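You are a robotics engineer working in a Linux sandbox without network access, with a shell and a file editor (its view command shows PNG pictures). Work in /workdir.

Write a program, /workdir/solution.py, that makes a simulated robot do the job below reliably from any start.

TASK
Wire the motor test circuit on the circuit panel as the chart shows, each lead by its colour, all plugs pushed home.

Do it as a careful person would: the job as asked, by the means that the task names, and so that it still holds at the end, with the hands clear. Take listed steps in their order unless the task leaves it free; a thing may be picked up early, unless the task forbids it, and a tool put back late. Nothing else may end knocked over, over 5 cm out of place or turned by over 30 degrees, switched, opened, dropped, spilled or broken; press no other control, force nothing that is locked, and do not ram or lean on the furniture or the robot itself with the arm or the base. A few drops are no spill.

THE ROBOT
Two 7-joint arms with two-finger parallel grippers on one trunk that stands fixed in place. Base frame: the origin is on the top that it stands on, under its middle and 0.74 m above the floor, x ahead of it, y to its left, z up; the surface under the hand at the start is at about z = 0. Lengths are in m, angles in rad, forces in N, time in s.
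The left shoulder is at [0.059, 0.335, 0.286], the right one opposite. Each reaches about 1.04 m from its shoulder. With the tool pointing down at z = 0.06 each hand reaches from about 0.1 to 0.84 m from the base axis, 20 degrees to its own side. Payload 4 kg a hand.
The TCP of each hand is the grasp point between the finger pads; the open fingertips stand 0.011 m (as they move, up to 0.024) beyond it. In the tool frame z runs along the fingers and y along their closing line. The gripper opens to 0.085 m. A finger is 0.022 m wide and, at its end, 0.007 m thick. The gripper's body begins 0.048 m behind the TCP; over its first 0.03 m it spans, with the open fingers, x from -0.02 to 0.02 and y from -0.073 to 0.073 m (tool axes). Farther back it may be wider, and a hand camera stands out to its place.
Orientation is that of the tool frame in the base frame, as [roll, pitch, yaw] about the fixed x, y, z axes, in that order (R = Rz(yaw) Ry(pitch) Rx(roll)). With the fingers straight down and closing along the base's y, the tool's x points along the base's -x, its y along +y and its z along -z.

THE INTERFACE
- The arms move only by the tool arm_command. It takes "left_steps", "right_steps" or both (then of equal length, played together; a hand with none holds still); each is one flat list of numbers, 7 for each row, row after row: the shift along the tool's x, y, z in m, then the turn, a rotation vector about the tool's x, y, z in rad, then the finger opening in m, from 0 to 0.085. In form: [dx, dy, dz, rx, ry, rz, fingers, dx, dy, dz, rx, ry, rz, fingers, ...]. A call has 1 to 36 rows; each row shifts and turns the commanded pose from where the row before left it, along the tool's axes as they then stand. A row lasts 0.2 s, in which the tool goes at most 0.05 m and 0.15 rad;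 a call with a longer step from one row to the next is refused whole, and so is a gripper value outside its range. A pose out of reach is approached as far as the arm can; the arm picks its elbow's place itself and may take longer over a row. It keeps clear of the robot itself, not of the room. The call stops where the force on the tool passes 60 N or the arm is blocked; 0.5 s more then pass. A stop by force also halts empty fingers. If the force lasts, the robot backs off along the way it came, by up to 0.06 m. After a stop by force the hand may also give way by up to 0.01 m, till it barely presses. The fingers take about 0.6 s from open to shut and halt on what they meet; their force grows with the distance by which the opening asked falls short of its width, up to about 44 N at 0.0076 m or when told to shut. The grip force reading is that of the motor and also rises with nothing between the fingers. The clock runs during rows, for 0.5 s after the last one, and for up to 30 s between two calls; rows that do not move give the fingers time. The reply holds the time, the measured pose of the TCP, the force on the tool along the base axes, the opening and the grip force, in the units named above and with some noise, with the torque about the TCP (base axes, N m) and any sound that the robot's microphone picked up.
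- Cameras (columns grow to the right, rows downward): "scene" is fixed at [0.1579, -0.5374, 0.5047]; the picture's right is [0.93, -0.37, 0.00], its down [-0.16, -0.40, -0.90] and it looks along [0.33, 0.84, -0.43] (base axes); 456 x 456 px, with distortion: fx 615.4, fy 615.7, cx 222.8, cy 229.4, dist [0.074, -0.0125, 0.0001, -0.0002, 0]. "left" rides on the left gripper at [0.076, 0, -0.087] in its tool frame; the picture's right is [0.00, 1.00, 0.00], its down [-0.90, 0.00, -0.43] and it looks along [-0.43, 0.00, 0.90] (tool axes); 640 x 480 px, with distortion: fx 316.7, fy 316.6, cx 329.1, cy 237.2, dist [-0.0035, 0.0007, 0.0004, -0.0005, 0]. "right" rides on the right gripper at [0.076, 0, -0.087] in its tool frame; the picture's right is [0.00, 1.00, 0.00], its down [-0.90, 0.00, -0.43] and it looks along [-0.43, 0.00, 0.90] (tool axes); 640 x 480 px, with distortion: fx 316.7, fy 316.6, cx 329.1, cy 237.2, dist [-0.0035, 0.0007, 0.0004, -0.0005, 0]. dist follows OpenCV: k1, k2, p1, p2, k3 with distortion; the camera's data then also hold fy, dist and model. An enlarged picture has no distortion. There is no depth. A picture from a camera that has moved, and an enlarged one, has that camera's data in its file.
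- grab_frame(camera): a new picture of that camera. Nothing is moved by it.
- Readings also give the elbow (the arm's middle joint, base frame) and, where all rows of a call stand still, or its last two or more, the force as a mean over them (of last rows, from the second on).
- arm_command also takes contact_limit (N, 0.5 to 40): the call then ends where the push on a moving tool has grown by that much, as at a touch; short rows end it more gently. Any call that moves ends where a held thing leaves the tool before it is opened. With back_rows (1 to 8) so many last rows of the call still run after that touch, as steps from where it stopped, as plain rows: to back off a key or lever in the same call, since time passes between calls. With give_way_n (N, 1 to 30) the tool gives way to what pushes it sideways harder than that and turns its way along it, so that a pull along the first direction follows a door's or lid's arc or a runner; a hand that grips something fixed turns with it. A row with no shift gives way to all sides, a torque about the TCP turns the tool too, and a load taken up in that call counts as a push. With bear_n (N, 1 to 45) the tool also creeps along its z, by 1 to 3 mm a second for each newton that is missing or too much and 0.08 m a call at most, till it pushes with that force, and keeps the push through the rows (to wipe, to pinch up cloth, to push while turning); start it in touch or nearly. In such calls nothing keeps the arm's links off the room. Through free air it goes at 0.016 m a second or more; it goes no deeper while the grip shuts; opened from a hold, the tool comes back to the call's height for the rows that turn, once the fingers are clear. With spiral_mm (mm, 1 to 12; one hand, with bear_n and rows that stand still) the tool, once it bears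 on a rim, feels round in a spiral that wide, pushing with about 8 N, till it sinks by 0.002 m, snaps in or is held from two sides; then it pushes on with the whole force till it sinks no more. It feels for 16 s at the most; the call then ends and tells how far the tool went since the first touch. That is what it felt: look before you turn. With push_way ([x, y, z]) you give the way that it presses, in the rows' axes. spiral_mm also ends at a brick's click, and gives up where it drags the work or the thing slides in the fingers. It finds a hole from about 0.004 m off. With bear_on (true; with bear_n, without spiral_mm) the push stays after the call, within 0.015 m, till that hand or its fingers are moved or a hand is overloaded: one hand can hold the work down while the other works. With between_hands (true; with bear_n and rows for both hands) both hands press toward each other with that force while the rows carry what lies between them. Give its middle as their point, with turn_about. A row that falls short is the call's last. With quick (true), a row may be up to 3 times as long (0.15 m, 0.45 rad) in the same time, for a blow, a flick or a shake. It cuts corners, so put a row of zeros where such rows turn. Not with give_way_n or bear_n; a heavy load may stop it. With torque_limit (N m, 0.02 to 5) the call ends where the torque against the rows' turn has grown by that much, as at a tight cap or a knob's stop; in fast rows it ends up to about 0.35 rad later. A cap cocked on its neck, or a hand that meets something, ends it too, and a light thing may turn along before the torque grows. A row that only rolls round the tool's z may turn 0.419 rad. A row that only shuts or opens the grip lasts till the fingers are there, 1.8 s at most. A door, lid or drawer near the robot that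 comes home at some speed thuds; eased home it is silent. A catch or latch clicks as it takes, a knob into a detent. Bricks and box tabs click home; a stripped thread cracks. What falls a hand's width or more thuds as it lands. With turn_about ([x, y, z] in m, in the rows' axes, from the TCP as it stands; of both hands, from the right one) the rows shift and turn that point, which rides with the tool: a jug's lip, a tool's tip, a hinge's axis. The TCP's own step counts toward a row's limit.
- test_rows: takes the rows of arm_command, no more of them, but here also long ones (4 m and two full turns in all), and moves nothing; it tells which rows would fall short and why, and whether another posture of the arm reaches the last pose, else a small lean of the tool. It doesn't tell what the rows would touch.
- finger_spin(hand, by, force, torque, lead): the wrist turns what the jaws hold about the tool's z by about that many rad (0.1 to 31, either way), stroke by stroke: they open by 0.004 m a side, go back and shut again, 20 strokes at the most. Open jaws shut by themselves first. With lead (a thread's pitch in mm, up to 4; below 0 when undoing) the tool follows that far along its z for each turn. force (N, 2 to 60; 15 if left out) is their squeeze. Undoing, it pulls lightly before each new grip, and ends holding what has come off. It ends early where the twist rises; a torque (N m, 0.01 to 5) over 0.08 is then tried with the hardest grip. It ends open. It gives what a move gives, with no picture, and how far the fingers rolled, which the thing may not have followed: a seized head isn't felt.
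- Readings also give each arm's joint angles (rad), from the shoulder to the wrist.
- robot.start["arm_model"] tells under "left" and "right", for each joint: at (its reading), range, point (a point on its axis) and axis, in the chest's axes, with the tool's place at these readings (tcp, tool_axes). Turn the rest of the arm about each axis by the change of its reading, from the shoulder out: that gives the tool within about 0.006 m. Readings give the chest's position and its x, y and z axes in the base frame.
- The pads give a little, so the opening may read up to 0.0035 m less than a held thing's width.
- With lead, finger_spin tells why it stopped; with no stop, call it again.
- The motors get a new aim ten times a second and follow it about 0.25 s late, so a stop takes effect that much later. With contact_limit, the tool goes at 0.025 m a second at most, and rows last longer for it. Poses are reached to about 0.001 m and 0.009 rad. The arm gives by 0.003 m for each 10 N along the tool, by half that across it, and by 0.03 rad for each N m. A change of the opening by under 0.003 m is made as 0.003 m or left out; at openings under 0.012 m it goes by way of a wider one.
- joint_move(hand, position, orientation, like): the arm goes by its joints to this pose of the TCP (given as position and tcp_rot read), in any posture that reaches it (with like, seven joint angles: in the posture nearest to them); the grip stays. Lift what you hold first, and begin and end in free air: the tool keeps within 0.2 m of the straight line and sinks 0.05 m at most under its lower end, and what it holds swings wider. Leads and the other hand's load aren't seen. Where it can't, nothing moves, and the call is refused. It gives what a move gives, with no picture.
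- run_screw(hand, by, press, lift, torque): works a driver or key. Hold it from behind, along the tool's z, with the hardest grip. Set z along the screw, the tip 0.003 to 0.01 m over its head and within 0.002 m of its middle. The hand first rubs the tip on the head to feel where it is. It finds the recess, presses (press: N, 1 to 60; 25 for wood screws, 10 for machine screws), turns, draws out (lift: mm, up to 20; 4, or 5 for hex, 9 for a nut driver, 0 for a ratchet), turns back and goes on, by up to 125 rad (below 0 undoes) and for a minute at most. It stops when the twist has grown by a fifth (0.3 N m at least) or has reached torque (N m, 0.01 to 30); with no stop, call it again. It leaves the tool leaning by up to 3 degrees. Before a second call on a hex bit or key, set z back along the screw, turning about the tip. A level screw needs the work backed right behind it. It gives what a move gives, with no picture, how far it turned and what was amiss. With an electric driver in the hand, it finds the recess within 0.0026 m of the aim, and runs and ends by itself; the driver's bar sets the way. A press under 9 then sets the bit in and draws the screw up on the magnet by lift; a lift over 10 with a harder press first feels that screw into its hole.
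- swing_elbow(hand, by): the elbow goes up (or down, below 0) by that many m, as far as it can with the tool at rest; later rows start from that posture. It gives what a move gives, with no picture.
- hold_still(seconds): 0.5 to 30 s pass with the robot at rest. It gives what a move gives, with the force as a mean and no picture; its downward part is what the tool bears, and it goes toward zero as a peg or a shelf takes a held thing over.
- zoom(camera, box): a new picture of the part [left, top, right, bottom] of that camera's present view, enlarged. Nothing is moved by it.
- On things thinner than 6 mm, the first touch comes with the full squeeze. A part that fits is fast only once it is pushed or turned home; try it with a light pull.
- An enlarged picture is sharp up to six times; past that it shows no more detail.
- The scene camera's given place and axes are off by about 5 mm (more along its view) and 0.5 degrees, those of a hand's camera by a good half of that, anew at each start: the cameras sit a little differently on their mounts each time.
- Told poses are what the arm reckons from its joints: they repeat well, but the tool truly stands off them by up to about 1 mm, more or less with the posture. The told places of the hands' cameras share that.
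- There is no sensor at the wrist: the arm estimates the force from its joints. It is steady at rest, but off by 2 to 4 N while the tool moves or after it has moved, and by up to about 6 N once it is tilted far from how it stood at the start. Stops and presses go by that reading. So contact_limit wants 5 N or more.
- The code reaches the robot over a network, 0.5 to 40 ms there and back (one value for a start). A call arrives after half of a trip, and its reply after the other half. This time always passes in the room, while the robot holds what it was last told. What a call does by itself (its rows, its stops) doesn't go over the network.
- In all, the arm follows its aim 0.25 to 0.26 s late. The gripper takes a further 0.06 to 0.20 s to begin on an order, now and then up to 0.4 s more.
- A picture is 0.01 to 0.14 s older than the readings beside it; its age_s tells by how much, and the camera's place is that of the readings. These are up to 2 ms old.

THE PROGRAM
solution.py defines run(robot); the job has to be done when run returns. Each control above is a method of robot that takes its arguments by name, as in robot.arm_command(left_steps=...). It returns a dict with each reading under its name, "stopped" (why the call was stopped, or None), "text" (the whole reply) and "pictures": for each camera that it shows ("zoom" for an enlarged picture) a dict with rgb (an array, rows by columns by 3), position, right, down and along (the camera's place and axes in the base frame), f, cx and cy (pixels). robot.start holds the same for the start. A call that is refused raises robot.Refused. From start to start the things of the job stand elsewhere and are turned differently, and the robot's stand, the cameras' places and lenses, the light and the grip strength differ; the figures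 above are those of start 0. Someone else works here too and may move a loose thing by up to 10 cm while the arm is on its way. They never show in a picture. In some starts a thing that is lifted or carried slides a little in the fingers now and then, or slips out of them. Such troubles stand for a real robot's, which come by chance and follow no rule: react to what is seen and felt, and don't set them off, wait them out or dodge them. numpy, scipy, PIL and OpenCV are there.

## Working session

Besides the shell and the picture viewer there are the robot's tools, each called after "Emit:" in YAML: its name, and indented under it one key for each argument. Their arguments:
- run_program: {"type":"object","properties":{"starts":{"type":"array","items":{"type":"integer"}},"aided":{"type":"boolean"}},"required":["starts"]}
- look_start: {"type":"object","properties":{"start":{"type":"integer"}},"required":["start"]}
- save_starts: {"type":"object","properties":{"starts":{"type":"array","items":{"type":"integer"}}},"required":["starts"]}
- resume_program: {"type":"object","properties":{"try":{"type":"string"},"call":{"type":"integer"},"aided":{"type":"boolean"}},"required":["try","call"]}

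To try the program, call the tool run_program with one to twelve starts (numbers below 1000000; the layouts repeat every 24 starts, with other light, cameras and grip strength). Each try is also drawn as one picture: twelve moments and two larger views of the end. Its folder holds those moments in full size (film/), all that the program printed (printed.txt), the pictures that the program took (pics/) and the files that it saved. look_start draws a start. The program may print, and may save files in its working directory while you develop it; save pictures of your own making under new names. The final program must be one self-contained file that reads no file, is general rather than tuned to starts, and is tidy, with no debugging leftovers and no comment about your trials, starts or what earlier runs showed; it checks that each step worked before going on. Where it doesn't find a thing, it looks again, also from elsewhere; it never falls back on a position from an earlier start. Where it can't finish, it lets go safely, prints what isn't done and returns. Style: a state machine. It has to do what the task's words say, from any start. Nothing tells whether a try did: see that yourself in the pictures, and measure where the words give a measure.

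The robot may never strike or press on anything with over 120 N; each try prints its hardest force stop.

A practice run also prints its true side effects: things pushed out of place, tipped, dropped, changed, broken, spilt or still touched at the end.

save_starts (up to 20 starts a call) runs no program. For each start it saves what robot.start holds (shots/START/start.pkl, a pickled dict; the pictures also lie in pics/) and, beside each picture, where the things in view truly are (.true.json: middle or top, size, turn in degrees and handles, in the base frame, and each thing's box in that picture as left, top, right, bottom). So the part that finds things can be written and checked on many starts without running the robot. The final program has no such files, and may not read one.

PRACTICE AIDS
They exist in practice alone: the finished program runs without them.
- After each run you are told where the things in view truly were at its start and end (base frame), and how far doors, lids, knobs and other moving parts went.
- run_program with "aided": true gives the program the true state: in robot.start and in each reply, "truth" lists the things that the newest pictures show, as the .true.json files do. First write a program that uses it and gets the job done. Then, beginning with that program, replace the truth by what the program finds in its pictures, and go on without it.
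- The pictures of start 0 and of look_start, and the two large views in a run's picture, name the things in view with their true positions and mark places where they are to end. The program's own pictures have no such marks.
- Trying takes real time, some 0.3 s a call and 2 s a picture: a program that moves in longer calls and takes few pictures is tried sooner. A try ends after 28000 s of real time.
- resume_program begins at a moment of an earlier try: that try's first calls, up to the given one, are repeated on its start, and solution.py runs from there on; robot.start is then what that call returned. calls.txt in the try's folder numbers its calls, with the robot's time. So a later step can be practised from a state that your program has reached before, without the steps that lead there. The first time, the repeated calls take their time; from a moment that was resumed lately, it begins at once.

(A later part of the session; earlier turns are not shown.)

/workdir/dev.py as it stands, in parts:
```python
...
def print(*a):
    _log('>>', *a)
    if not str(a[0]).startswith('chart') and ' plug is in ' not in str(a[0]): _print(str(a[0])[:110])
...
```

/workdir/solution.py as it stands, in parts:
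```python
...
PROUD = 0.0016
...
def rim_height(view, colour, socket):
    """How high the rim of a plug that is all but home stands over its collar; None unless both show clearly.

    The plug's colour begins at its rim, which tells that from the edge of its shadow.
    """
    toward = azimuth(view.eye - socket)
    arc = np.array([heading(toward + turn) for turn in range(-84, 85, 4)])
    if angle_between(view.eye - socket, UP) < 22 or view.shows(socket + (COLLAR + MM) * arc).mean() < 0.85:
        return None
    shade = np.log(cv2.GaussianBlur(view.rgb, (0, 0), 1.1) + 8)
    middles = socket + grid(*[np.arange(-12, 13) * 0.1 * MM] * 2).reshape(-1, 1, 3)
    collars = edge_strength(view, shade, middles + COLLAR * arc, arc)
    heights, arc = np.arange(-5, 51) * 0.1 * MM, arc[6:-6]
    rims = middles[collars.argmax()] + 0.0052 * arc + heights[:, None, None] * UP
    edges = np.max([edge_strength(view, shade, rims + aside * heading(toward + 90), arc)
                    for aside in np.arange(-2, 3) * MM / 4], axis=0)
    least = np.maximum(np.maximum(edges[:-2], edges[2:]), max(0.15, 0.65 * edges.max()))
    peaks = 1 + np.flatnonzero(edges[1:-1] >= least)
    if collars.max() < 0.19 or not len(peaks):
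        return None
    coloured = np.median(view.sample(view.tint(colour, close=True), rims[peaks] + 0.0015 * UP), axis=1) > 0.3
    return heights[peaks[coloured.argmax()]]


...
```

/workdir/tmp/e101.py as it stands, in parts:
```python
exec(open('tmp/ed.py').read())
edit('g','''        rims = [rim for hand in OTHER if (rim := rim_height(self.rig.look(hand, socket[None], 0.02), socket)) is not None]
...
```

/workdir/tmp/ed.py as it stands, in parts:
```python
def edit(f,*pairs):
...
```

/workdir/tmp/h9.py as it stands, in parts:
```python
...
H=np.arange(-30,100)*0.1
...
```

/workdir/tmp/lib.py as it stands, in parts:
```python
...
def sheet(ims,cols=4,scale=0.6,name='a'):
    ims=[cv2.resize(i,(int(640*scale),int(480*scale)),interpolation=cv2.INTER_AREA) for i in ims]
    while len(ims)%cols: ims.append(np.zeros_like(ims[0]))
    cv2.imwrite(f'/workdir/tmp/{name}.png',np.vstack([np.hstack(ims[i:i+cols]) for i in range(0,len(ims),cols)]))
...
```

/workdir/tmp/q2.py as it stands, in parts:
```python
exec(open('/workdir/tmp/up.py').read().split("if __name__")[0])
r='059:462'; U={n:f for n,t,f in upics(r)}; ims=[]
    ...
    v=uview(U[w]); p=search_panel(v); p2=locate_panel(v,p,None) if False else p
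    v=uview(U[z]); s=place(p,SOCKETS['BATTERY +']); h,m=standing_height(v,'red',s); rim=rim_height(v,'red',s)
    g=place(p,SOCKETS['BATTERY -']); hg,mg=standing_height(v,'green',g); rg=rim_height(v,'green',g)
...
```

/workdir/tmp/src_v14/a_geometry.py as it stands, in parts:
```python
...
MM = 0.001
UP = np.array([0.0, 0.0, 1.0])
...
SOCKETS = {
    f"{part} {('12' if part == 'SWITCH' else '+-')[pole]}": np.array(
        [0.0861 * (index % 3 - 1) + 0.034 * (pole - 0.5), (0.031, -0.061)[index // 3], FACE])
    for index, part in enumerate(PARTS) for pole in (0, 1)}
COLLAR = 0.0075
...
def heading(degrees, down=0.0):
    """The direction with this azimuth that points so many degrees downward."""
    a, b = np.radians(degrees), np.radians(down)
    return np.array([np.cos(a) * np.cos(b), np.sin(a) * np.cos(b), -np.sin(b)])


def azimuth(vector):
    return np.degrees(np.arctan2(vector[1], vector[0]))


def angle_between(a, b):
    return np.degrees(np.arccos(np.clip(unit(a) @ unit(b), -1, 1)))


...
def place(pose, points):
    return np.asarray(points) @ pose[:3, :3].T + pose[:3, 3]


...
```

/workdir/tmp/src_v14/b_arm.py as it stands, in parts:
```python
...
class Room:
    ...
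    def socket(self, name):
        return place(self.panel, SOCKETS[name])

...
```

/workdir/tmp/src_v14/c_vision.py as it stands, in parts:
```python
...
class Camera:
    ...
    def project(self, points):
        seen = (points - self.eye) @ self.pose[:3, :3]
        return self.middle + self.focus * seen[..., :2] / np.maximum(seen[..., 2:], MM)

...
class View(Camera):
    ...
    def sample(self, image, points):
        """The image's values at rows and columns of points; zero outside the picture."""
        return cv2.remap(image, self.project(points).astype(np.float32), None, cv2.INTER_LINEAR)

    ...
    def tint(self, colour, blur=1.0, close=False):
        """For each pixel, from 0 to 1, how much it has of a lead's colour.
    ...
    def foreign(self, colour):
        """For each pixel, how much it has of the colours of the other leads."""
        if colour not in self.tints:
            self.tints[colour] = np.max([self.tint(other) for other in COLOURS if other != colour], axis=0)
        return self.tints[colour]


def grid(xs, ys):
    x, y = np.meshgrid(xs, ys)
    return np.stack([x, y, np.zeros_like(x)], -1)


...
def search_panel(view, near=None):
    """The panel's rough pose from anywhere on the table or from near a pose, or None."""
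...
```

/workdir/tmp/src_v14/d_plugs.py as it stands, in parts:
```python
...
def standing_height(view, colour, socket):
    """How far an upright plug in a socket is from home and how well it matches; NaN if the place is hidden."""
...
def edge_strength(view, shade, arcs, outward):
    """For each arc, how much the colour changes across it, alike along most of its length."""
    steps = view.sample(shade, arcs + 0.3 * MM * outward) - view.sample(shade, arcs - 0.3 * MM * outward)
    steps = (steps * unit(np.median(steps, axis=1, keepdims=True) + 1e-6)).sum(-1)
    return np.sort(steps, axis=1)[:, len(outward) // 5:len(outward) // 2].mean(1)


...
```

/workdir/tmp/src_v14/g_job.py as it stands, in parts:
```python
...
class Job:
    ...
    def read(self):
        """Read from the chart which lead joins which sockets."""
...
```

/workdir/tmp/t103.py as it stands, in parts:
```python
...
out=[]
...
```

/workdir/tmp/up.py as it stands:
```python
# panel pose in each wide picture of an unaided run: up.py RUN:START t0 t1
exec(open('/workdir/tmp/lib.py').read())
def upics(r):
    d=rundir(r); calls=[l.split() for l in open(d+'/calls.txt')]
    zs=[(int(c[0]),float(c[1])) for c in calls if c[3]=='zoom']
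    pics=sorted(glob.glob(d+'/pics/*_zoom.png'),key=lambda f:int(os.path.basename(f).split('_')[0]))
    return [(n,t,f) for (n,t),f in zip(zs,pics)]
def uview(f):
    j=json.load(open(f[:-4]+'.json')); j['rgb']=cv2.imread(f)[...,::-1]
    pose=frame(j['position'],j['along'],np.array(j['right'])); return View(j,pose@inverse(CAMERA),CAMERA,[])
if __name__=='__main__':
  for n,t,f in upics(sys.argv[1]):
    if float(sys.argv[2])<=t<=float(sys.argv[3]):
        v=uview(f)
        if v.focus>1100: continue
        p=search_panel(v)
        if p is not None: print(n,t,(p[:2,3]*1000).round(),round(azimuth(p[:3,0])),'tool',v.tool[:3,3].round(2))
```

```bash
cd /workdir; export OMP_NUM_THREADS=1 OPENBLAS_NUM_THREADS=1; cat > tmp/q3.py <<'EOF'
exec(open('/workdir/tmp/up.py').read().split("if __name__")[0])
import pickle
r='059:462'; U={n:f for n,t,f in upics(r)}; ims=[]; out=[]
for w,z in ((448,453),(459,464),(482,487),(493,498)):
    v=uview(U[w]); p=search_panel(v)
    view=uview(U[z]); socket=place(p,SOCKETS['BATTERY +'])
    toward = azimuth(view.eye - socket)
    arc = np.array([heading(toward + turn) for turn in range(-84, 85, 4)])
    rec=dict(set='Q',i=0,r=r,n=z,name='BATTERY +',colour='red',z=3.0,tilt=angle_between(view.eye - socket, UP),old=None)
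    shade = np.log(cv2.GaussianBlur(view.rgb, (0, 0), 1.1) + 8)
    middles = socket + grid(*[np.arange(-12, 13) * 0.1 * MM] * 2).reshape(-1, 1, 3)
    collars = edge_strength(view, shade, middles + COLLAR * arc, arc)
    heights, arc = np.arange(-30, 100) * 0.1 * MM, arc[6:-6]
    rims = middles[collars.argmax()] + 0.0052 * arc + heights[:, None, None] * UP
    rec['edges'] = np.max([edge_strength(view, shade, rims + aside * heading(toward + 90), arc) for aside in np.arange(-2, 3) * MM / 4], axis=0)
    rec['own']=view.sample(view.tint('red',close=True),rims).astype(np.float16); rec['c']=collars.max()
    rec['foreign']=view.sample(view.foreign('red'),rims).astype(np.float16)
    rec['stand']=standing_height(view,'red',socket)
    out.append(rec)
    own=rec['own'].astype(float)
    print(z,'c %.2f'%rec['c'],rec['stand'])
    print(' med ',''.join(str(min(9,int(x*10))) for x in np.median(own,1)[20:100:2]))
    print(' mid ',''.join(str(min(9,int(x*10))) for x in np.median(own[:,12:19],1)[20:100:2]))
    print(' edge',''.join(str(min(9,max(0,int(x*15)))) for x in rec['edges'][20:100:2]))
    im=cv2.imread(U[z]); c=view.project(socket[None])[0].astype(int); crop=im[max(c[1]-50,0):c[1]+50,max(c[0]-66,0):c[0]+66]; ims.append(cv2.resize(crop,(640,480),interpolation=cv2.INTER_CUBIC))
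pickle.dump(out,open('tmp/P3.pkl','wb'))
sheet(ims,2,0.8)
EOF
python tmp/q3.py
```

```text
453 c 0.76 (np.float64(0.0045000000000000005), np.float64(0.6423429003086164))
 med  9999999999999999998999999999999999999999
 mid  9999999999999987544578999999999999999999
 edge 1000011122122223210001111100000000000000
464 c 0.87 (np.float64(0.0045000000000000005), np.float64(0.6461626455289374))
 med  9999999999999999999999999999999999999999
 mid  9999999999999999998766899999999999999999
 edge 2223334443332221113551010000000000000000
487 c 0.78 (np.float64(0.004), np.float64(0.6560185265861934))
 med  9999999999999999999999999999999999999999
 mid  9999999999999987666788999999999999999999
 edge 1000111222223233210001011100000000000000
498 c 0.78 (np.float64(0.005), np.float64(0.6399124235501419))
 med  9999999999999999999999999999999999999999
 mid  9999999999999999999977789999999999999999
 edge 2223344445543322111465222000000000000000
```

View /workdir/tmp/a.png

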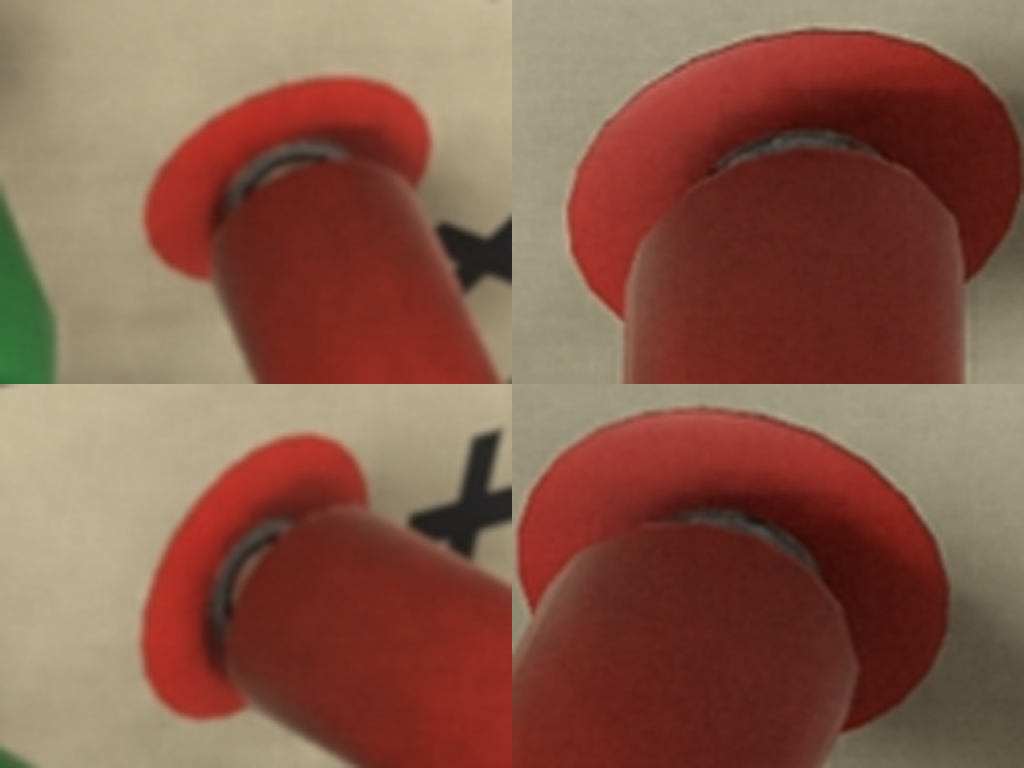

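```bash
cd /workdir; export OMP_NUM_THREADS=1 OPENBLAS_NUM_THREADS=1; cat > tmp/h13.py <<'EOF'
exec(open('tmp/h9.py').read().split("if __name__")[0])
P+=pickle.load(open('tmp/P3.pkl','rb'))
import collections
def base(p,up=15,thr=0.3,cmin=0.19,rel=0.65,lo=25,hi=81):
    own=np.median(p['own'].astype(float),axis=1); e=p['edges'][lo:hi].copy(); h=H[lo:hi]
    pk=np.flatnonzero(e[1:-1]>=np.maximum(np.maximum(e[:-2],e[2:]),max(0.15,rel*e.max())))+1
    if p['c']<=cmin or not len(pk): return None
    return h[pk[np.argmax(own[lo+pk+up]>thr)]]
def gap(p,lo=40,hi=70):
    own=p['own'].astype(float)
    mid=np.median(own[:,12:19],1)
    k=lo+mid[lo:hi].argmin()
    above=mid[k:k+20].max(); below=mid[max(k-25,0):k].max()
    return mid[k],above,below,H[k]
for colour in ('red','yellow','blue','green'):
    for zl,zs in (('home',lambda z:z<0.5),('high',lambda z:z>1.5)):
        Q=[p for p in P if 'edges' in p and p['colour']==colour and zs(p['z']) and p['set']!='H4' and p['stand'][1]>0.4 and p['c']>0.19]
        g=np.array([gap(p) for p in Q]).reshape(-1,4)
        print(colour,zl,len(Q),np.histogram(g[:,1]-g[:,0],[-1,0.02,0.05,0.1,0.15,0.2,0.3,0.5,1.1])[0])
print(collections.Counter((p['name'],p['colour']) for p in P))
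for p in P:
    if 'edges' in p and p['colour']=='red' and p['set']!='H4' and p['stand'][1]>0.4 and p['c']>0.19:
        g=gap(p)
        if g[1]-g[0]>0.08 or p['z']>1.5:
            print(p['set'],p['r'],p['n'],p['name'],'z%.0f t%.0f c%.2f'%(p['z'],p['tilt'],p['c']),np.round(g,2),base(p),''.join(str(min(9,int(x*10))) for x in np.median(p['own'].astype(float)[:,12:19],1)[20:100:2]))
EOF
python tmp/h13.py; grep -n "def tint" -A32 src/c_vision.py src/a_geometry.py | head -70
```

```text
red home 205 [134  32  17   9   3   5   2   3]
red high 7 [3 0 0 0 0 1 2 1]
yellow home 203 [49 23 14 15 17 29 45 11]
yellow high 2 [1 0 0 1 0 0 0 0]
blue home 224 [141  14  15   6   3   5   9  31]
blue high 0 [0 0 0 0 0 0 0 0]
green home 190 [161  17   4   2   1   1   3   1]
green high 12 [5 0 0 0 0 0 0 7]
Counter({('MOTOR -', 'green'): 187, ('MOTOR +', 'blue'): 186, ('SWITCH 1', 'yellow'): 166, ('SWITCH 2', 'red'): 161, ('METER -', 'blue'): 159, ('BATTERY -', 'green'): 159, ('BATTERY +', 'red'): 156, ('METER +', 'yellow'): 150})
H1 034:127 365 SWITCH 2 z3 t44 c0.31 [1. 1. 1. 1.] 3.9000000000000004 9999999999999999999999999999999999999999
H1 034:129 376 SWITCH 2 z0 t45 c0.37 [0.79 1.   0.66 1.  ] 0.7000000000000001 0000000025799999999999999864200000000000
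H1 038:155 548 SWITCH 2 z1 t44 c0.38 [0.5  1.   0.35 1.  ] 0.6000000000000001 0000000002579999999999999999999999999999
H1 038:158 494 SWITCH 2 z0 t45 c0.36 [0.85 1.   0.75 1.  ] 0.6000000000000001 0000000136899999999999999999999999999999
H1 038:167 410 SWITCH 2 z0 t34 c0.38 [0.64 1.   0.55 1.  ] 0.6000000000000001 0000000124689999999999999999999999999999
H1 045:199 395 BATTERY + z0 t27 c0.51 [0.   0.81 0.   1.  ] None 0000000000000001346789999999999999999999
H1 045:201 452 SWITCH 2 z0 t47 c0.30 [0.15 1.   0.09 1.  ] 1.1 0000000000135789999999999999999999999999
H1 045:201 464 SWITCH 2 z0 t40 c0.24 [0.75 1.   0.65 1.  ] 0.7000000000000001 0000000125799999999999999999999999999999
H1 045:205 478 SWITCH 2 z0 t29 c0.21 [0.79 1.   0.73 1.  ] -0.30000000000000004 0000001246789999999999999999999999999999
H1 045:206 520 BATTERY + z0 t41 c0.33 [0.06 0.99 0.04 1.  ] 0.0 0000000000013578999999999999999999999999
H1 045:208 659 SWITCH 2 z0 t47 c0.37 [0.85 1.   0.73 1.  ] 0.8 0000000135899999999999999999999999999999
H1 045:208 670 SWITCH 2 z0 t31 c0.23 [0.52 1.   0.43 1.  ] -0.1 0000000013568999999999999999999999999999
H1 045:209 362 SWITCH 2 z0 t36 c0.36 [0.88 1.   0.8  1.  ] 0.5 0000000247899999999999999999999999999999
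H1 045:210 354 SWITCH 2 z0 t46 c0.41 [0.91 1.   0.84 1.  ] 0.7000000000000001 0000000137999999999999999999999999999999
H2 040:173 381 SWITCH 2 z0 t44 c0.37 [0.92 1.   0.83 1.  ] 0.6000000000000001 0000000247999999999999999999999999999999
H2 040:188 375 SWITCH 2 z0 t45 c0.40 [0.92 1.   0.85 1.  ] 0.8 0000000247999999999999999999999999999999
H2 046:220 423 SWITCH 2 z0 t36 c0.35 [0.87 1.   0.8  1.  ] 0.5 0000001247899999999999999999999999999999
H2 046:220 435 SWITCH 2 z0 t43 c0.33 [0.84 1.   0.76 1.  ] 0.7000000000000001 0000000136899999999999999999999999999999
H2 046:226 397 SWITCH 2 z0 t41 c0.24 [0.92 1.   0.84 1.  ] 0.4 0000001257999999999999999999999999999999
H2 046:244 474 SWITCH 2 z0 t48 c0.31 [0.86 1.   0.76 1.  ] 0.6000000000000001 0000000136899999999999999999999999999999
H2 046:251 451 SWITCH 2 z0 t47 c0.42 [0.89 1.   0.81 1.  ] 0.8 0000000136899999999999999999999999999999
H2 046:251 465 SWITCH 2 z0 t49 c0.30 [0.85 1.   0.75 1.  ] 0.9 0000000136899999999999999999999999999999
H3 052:205 477 SWITCH 2 z0 t28 c0.20 [0.8  1.   0.74 1.  ] -0.30000000000000004 0000001346799999999999999999999999999999
H3 052:205 535 SWITCH 2 z0 t28 c0.22 [0.71 1.   0.63 1.  ] -0.2 0000001235789999999999999999999999999999
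H3 053:127 365 SWITCH 2 z3 t47 c0.30 [1. 1. 1. 1.] 3.1 9999999999999999999999999999999999999999
H3 053:127 387 SWITCH 2 z3 t52 c0.28 [1. 1. 1. 1.] 3.7 0000013689999999999999999999999999999999
H3 053:127 434 BATTERY + z0 t27 c0.70 [0.03 0.12 0.02 1.  ] None 0000000000000000000111122223334445555666
H3 055:337 393 SWITCH 2 z0 t36 c0.25 [0.86 1.   0.8  1.  ] -0.1 0000001357899999999999999999999999999999
H3 055:344 423 SWITCH 2 z0 t44 c0.31 [0.92 1.   0.85 1.  ] 0.5 0000000247999999999999999999999999999999
H3 055:346 432 SWITCH 2 z0 t47 c0.39 [0.89 1.   0.79 1.  ] 0.7000000000000001 0000000136899999999999999999999999999999
H3 055:351 558 SWITCH 2 z0 t42 c0.28 [0.82 1.   0.73 1.  ] 0.7000000000000001 0000000136899999999999999999999999999999
H3 055:352 428 SWITCH 2 z0 t37 c0.30 [0.86 1.   0.8  1.  ] 0.5 0000001246899999999999999999999999999999
Q 059:462 453 BATTERY + z3 t53 c0.76 [0.43 1.   1.   2.5 ] 1.3 9999999999999987544578999999999999999999
Q 059:462 464 BATTERY + z3 t41 c0.87 [0.61 1.   1.   3.1 ] 0.4 9999999999999999998766899999999999999999
Q 059:462 487 BATTERY + z3 t54 c0.78 [0.63 0.99 1.   2.4 ] 0.9 9999999999999987666788999999999999999999
Q 059:462 498 BATTERY + z3 t41 c0.78 [0.72 1.   1.   3.2 ] 0.9 9999999999999999999977789999999999999999
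src/c_vision.py:67:    def tint(self, colour, blur=1.0, close=False):
src/c_vision.py-68-        """For each pixel, from 0 to 1, how much it has of a lead's colour.
src/c_vision.py-69-
src/c_vision.py-70-        In a close view the gloss on a plug shows, so that a paler colour counts in full.
src/c_vision.py-71-        """
src/c_vision.py-72-        blur = round(max(blur, 0.4), 1)
src/c_vision.py-73-        if (colour, close) not in self.tints:
src/c_vision.py-74-            hue, width, full = COLOURS[colour]
src/c_vision.py-75-            smooth = cv2.GaussianBlur(self.rgb, (0, 0), 1.3 if close else 0.7)
src/c_vision.py-76-            h, s, v = cv2.split(cv2.cvtColor(smooth, cv2.COLOR_RGB2HSV))
src/c_vision.py-77-            gate = np.exp(-np.square(np.square(((h - hue + 180) % 360 - 180) / width)))
src/c_vision.py-78-            full *= 0.58 if close else 1
src/c_vision.py-79-            self.tints[colour, close] = np.clip((s * v / (v + 5) - 0.12) / (full - 0.12), 0, 1) * gate
src/c_vision.py-80-        if (colour, close, blur) not in self.tints:
src/c_vision.py-81-            self.tints[colour, close, blur] = cv2.GaussianBlur(self.tints[colour, close], (0, 0), blur)
src/c_vision.py-82-        return self.tints[colour, close, blur]
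src/c_vision.py-83-
src/c_vision.py-84-    def foreign(self, colour):
src/c_vision.py-85-        """For each pixel, how much it has of the colours of the other leads."""
src/c_vision.py-86-        if colour not in self.tints:
src/c_vision.py-87-            self.tints[colour] = np.max([self.tint(other) for other in COLOURS if other != colour], axis=0)
src/c_vision.py-88-        return self.tints[colour]
src/c_vision.py-89-
src/c_vision.py-90-
src/c_vision.py-91-def grid(xs, ys):
src/c_vision.py-92-    x, y = np.meshgrid(xs, ys)
src/c_vision.py-93-    return np.stack([x, y, np.zeros_like(x)], -1)
src/c_vision.py-94-
src/c_vision.py-95-
src/c_vision.py-96-def peak(image, allowed=True):
src/c_vision.py-97-    """The place of the highest allowed value inside an image's border, to a part of a pixel."""
src/c_vision.py-98-    inside = np.where(allowed, image[1:-1, 1:-1], -np.inf)
src/c_vision.py-99-    row, column = np.add(np.unravel_index(inside.argmax(), inside.shape), 1)
```

```bash
cd /workdir; export OMP_NUM_THREADS=1 OPENBLAS_NUM_THREADS=1; cat > tmp/h14.py <<'EOF'
exec(open('tmp/h13.py').read().split("for colour in")[0])
def dip(p,lo=25,hi=81,w=(12,19)):
    mid=np.median(p['own'].astype(float)[lo:hi,w[0]:w[1]],1)
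    g=np.minimum(np.maximum.accumulate(mid),np.maximum.accumulate(mid[::-1])[::-1])-mid
    return g.max(),H[lo+g.argmax()]
for w in ((12,19),(13,18),(10,21)):
  print(w)
  for colour in ('red','yellow','blue','green'):
    for zl,zs in (('home',lambda z:z<0.5),('high',lambda z:z>1.5)):
        Q=[p for p in P if 'edges' in p and p['colour']==colour and zs(p['z']) and p['set']!='H4' and p['stand'][1]>0.4 and p['c']>0.19]
        g=np.array([dip(p,w=w) for p in Q]).reshape(-1,2)
        print(' ',colour,zl,len(Q),np.histogram(g[:,0]*(g[:,1]>1.6),[-1,0.02,0.05,0.1,0.15,0.2,0.3,0.5,1.1])[0])
for p in P:
    if 'edges' in p and p['stand'][1]>0.4 and p['c']>0.19:
        g=dip(p)
        if g[0]>0.1:
            print(p['set'],p['r'],p['n'],p['name'],p['colour'],'z%.0f t%.0f c%.2f'%(p['z'],p['tilt'],p['c']),np.round(g,2),base(p),''.join(str(min(9,int(x*10))) for x in np.median(p['own'].astype(float)[:,12:19],1)[20:100:2]))
EOF
python tmp/h14.py
```

```text
(12, 19)
  red home 205 [205   0   0   0   0   0   0   0]
  red high 7 [3 0 0 0 0 1 2 1]
  yellow home 203 [203   0   0   0   0   0   0   0]
  yellow high 2 [2 0 0 0 0 0 0 0]
  blue home 224 [223   0   0   0   0   0   0   1]
  blue high 0 [0 0 0 0 0 0 0 0]
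  green home 190 [190   0   0   0   0   0   0   0]
  green high 12 [10  0  0  0  0  0  0  2]
(13, 18)
  red home 205 [205   0   0   0   0   0   0   0]
  red high 7 [3 0 0 0 0 1 2 1]
  yellow home 203 [203   0   0   0   0   0   0   0]
  yellow high 2 [2 0 0 0 0 0 0 0]
  blue home 224 [223   0   0   0   0   0   0   1]
  blue high 0 [0 0 0 0 0 0 0 0]
  green home 190 [190   0   0   0   0   0   0   0]
  green high 12 [10  0  0  0  0  0  0  2]
(10, 21)
  red home 205 [205   0   0   0   0   0   0   0]
  red high 7 [3 0 0 0 0 1 2 1]
  yellow home 203 [203   0   0   0   0   0   0   0]
  yellow high 2 [2 0 0 0 0 0 0 0]
  blue home 224 [223   0   0   0   0   0   0   1]
  blue high 0 [0 0 0 0 0 0 0 0]
  green home 190 [190   0   0   0   0   0   0   0]
  green high 12 [10  0  0  0  0  0  0  2]
H1 045:205 467 BATTERY - green z2 t52 c0.66 [0.84 2.2 ] None 9999999998875421125899999999999999999999
H1 045:206 513 METER - blue z0 t38 c0.85 [ 0.12 -0.2 ] None 8643236899999999999999999999999999999999
H4 054:178 626 MOTOR - green z2 t46 c0.32 [0.37 1.7 ] 2.0 2233100000000000048999999999999999999999
H2 046:227 561 MOTOR + blue z0 t45 c0.51 [0.56 4.1 ] 2.4000000000000004 9999999999999999999998631001245788999999
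H3 052:205 467 BATTERY - green z2 t52 c0.67 [0.82 2.1 ] None 9999999998876421136899999999999999999999
H3 055:346 435 SWITCH 1 yellow z0 t48 c0.34 [0.23 0.2 ] 1.0 8765433457999999999999999999999999999999
Q 059:462 453 BATTERY + red z3 t53 c0.76 [0.57 2.5 ] 1.3 9999999999999987544578999999999999999999
Q 059:462 464 BATTERY + red z3 t41 c0.87 [0.39 3.1 ] 0.4 9999999999999999998766899999999999999999
Q 059:462 487 BATTERY + red z3 t54 c0.78 [0.36 2.4 ] 0.9 9999999999999987666788999999999999999999
Q 059:462 498 BATTERY + red z3 t41 c0.78 [0.28 3.2 ] 0.9 9999999999999999999977789999999999999999
```

```bash
cd /workdir; export OMP_NUM_THREADS=1 OPENBLAS_NUM_THREADS=1; cat > tmp/e15.py <<'EOF'
exec(open('tmp/ed.py').read())
edit('d','''    The plug's colour begins at its rim, which tells that from the edge of its shadow.
''','''    The plug's colour begins at its rim, which tells that from the edge of its shadow. On a collar of the same colour,
    the socket's bare metal shows under a rim that stands too high.
''','''    if collars.max() < 0.19 or not len(peaks):
        return None
    coloured = np.median(view.sample(view.tint(colour, close=True), rims[peaks] + 0.0015 * UP), axis=1) > 0.3
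    return heights[peaks[coloured.argmax()]]
''','''    if collars.max() < 0.19:
        return None
    tint = view.tint(colour, close=True)
    middle = np.median(view.sample(tint, rims[:, 12:-12]), axis=1)
    bare = np.minimum(np.maximum.accumulate(middle), np.maximum.accumulate(middle[::-1])[::-1]) - middle
    if bare.max() > 0.15 and heights[bare.argmax()] > PROUD:
        return heights[bare.argmax()]
    if not len(peaks):
        return None
    coloured = np.median(view.sample(tint, rims[peaks] + 0.0015 * UP), axis=1) > 0.3
    return heights[peaks[coloured.argmax()]]
''')
EOF
python tmp/e15.py; awk 'length>120' src/*.py; ./build.sh; diff solution.py tmp/final_v14.py; python tmp/q2.py | head -4; grep -n "def press" -A48 src/g_job.py; grep -n "def inspect" -A60 src/g_job.py
```

```text
2761 lines
965,966c965
<     The plug's colour begins at its rim, which tells that from the edge of its shadow. On a collar of the same colour,
<     the socket's bare metal shows under a rim that stands too high.
---
>     The plug's colour begins at its rim, which tells that from the edge of its shadow.
981c980
<     if collars.max() < 0.19:
---
>     if collars.max() < 0.19 or not len(peaks):
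983,990c982
<     tint = view.tint(colour, close=True)
<     middle = np.median(view.sample(tint, rims[:, 12:-12]), axis=1)
<     bare = np.minimum(np.maximum.accumulate(middle), np.maximum.accumulate(middle[::-1])[::-1]) - middle
<     if bare.max() > 0.15 and heights[bare.argmax()] > PROUD:
<         return heights[bare.argmax()]
<     if not len(peaks):
<         return None
<     coloured = np.median(view.sample(tint, rims[peaks] + 0.0015 * UP), axis=1) > 0.3
---
>     coloured = np.median(view.sample(view.tint(colour, close=True), rims[peaks] + 0.0015 * UP), axis=1) > 0.3
453 el 37 h 4.5 m 0.64 rim 2.5 | green h 0.0 m 0.73 0.2
464 el 49 h 4.5 m 0.65 rim 3.1 | green h 1.0 m 0.72 -0.4
487 el 36 h 4.0 m 0.66 rim 2.4 | green h 0.0 m 0.70 0.2
498 el 49 h 5.0 m 0.64 rim 3.2 | green h 1.5 m 0.64 -0.2
780:    def press(self):
781-        """Take a plug that stands in its socket without being home and push it down; if in vain, put it in anew."""
782-        socket = self.errand.socket
783-        self.take_standing(["right", "left"])
784-        if socket not in self.seated:
785-            if self.push_home():
786-                return self.let_stand
787-        elif self.retaken.count(socket) % 2:
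788-            self.push_down(26)
789-            if self.is_down():
790-                return self.let_stand
791-        self.draw_out()
792-        return self.insert
793-
794-    def is_astray(self, distance, degrees):
795-        """Whether the panel stands so far from where it stood when the first plug went in."""
796-        way, turn = gap(self.room.panel, self.panel_place)
797-        return way > distance or np.degrees(turn) > degrees
798-
799-    def put_back(self):
800-        """Push the panel, which a cord has dragged away, a stretch toward its place."""
801-        rig, room = self.rig, self.room
802-        self.nudges, self.unchecked = self.nudges + 1, list(self.seated)
803-        for hand, start, end, panel in itertools.islice(self.planner.nudges(self.panel_place), 6):
804-            if found := self.with_room(hand, start[:3, 3],
805-                                       lambda arm, other: self.planner.reach_down(arm, start, other)):
806-                break
807-        else:
808-            raise Trouble("no hand can push the panel back")
809-        rig.move(hand, found[0])
810-        rig.grip(hand, 0)
811-        rig.line(hand, start, 0.005, contact_limit=8)
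812-        if not rig.play(hand, sweep(start, end, 0.005), contact_limit=18):
813-            room.panel = panel
814-        clear = shifted(rig.pose(hand), 0.015 * unit(start[:3, 3] - end[:3, 3]))
815-        rig.move(hand, chain(rig.pose(hand), clear, clear @ HOVER, raised(clear @ HOVER), pace=0.02))
816-        rig.rise(hand)
817-        rig.grip(hand, NARROW)
818-        if not self.find_panel(hand):
819-            raise Trouble("the panel was not seen after the push")
820-        return self.put_back if self.is_astray(0.02, 12) and self.nudges < self.MOST_NUDGES else self.watch
821-
822-    def finish(self):
823-        """Leave the hands empty and clear, and tell what is not done."""
824-        for step in (self.free_hands, self.lay_down, self.release):
825-            if self.room.panel is not None and (self.holder or step == self.free_hands):
826-                try:
827-                    step()
828-                except self.MISHAPS as trouble:
751:    def inspect(self):
752-        """Look whether plugs stand in the sockets that are still to be checked, and are right down.
753-
754-        A plug that has snapped in and stays hidden from all sides counts as home.
755-        """
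756-        rig, room = self.rig, self.room
757-        seen = {name: Evidence() for name in self.unchecked}
758-        for hand, turn, down in (("right", 35, 45), ("left", -45, 45), ("right", 80, 42), ("left", -80, 42),
759-                                 ("right", 0, 50), ("left", 0, 50)):
760-            if not (doubtful := [name for name in seen if not seen[name].is_enough(name in self.seated)]):
761-                break
762-            points = np.array([room.socket(name) + height * UP for name in doubtful for height in (0.003, 0.03)])
763-            sight = heading(azimuth(room.panel[:3, 1]) + turn, down)
764-            rig.make_room(OTHER[hand], room.panel[:3, 3])
765-            if rig.take_view(hand, points, sight, 0.28) and self.relocate_panel(hand):
766-                for name in doubtful:
767-                    view = rig.look(hand, Plug(room.socket(name), -UP).ends, 0.015)
768-                    seen[name].add(view, self.colour_of(name), room.panel, name)
769-        self.seated = [name for name in self.seated if name not in seen or seen[name].is_in]
770-        self.proud = [name for name in self.seated if name in seen and seen[name].is_proud]
771-        self.unchecked = [name for name in seen if name not in self.seated and not seen[name].is_gone(0)]
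772-        self.unchecked += [name for name in self.proud if self.retaken.count(name) < 4]
773-        if not self.unchecked:
774-            return self.watch
775-        name = self.unchecked[0]
776-        height = np.median(seen[name].rims) if name in self.proud else min(seen[name].heights)
777-        self.errand = Errand(self.colour_of(name), name, Plug(room.socket(name) + height * UP, -UP))
778-        return self.press
779-
780-    def press(self):
781-        """Take a plug that stands in its socket without being home and push it down; if in vain, put it in anew."""
782-        socket = self.errand.socket
783-        self.take_standing(["right", "left"])
784-        if socket not in self.seated:
785-            if self.push_home():
786-                return self.let_stand
787-        elif self.retaken.count(socket) % 2:
788-            self.push_down(26)
789-            if self.is_down():
790-                return self.let_stand
791-        self.draw_out()
792-        return self.insert
793-
794-    def is_astray(self, distance, degrees):
795-        """Whether the panel stands so far from where it stood when the first plug went in."""
796-        way, turn = gap(self.room.panel, self.panel_place)
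797-        return way > distance or np.degrees(turn) > degrees
798-
799-    def put_back(self):
800-        """Push the panel, which a cord has dragged away, a stretch toward its place."""
801-        rig, room = self.rig, self.room
802-        self.nudges, self.unchecked = self.nudges + 1, list(self.seated)
803-        for hand, start, end, panel in itertools.islice(self.planner.nudges(self.panel_place), 6):
804-            if found := self.with_room(hand, start[:3, 3],
805-                                       lambda arm, other: self.planner.reach_down(arm, start, other)):
806-                break
807-        else:
808-            raise Trouble("no hand can push the panel back")
809-        rig.move(hand, found[0])
810-        rig.grip(hand, 0)
811-        rig.line(hand, start, 0.005, contact_limit=8)
```

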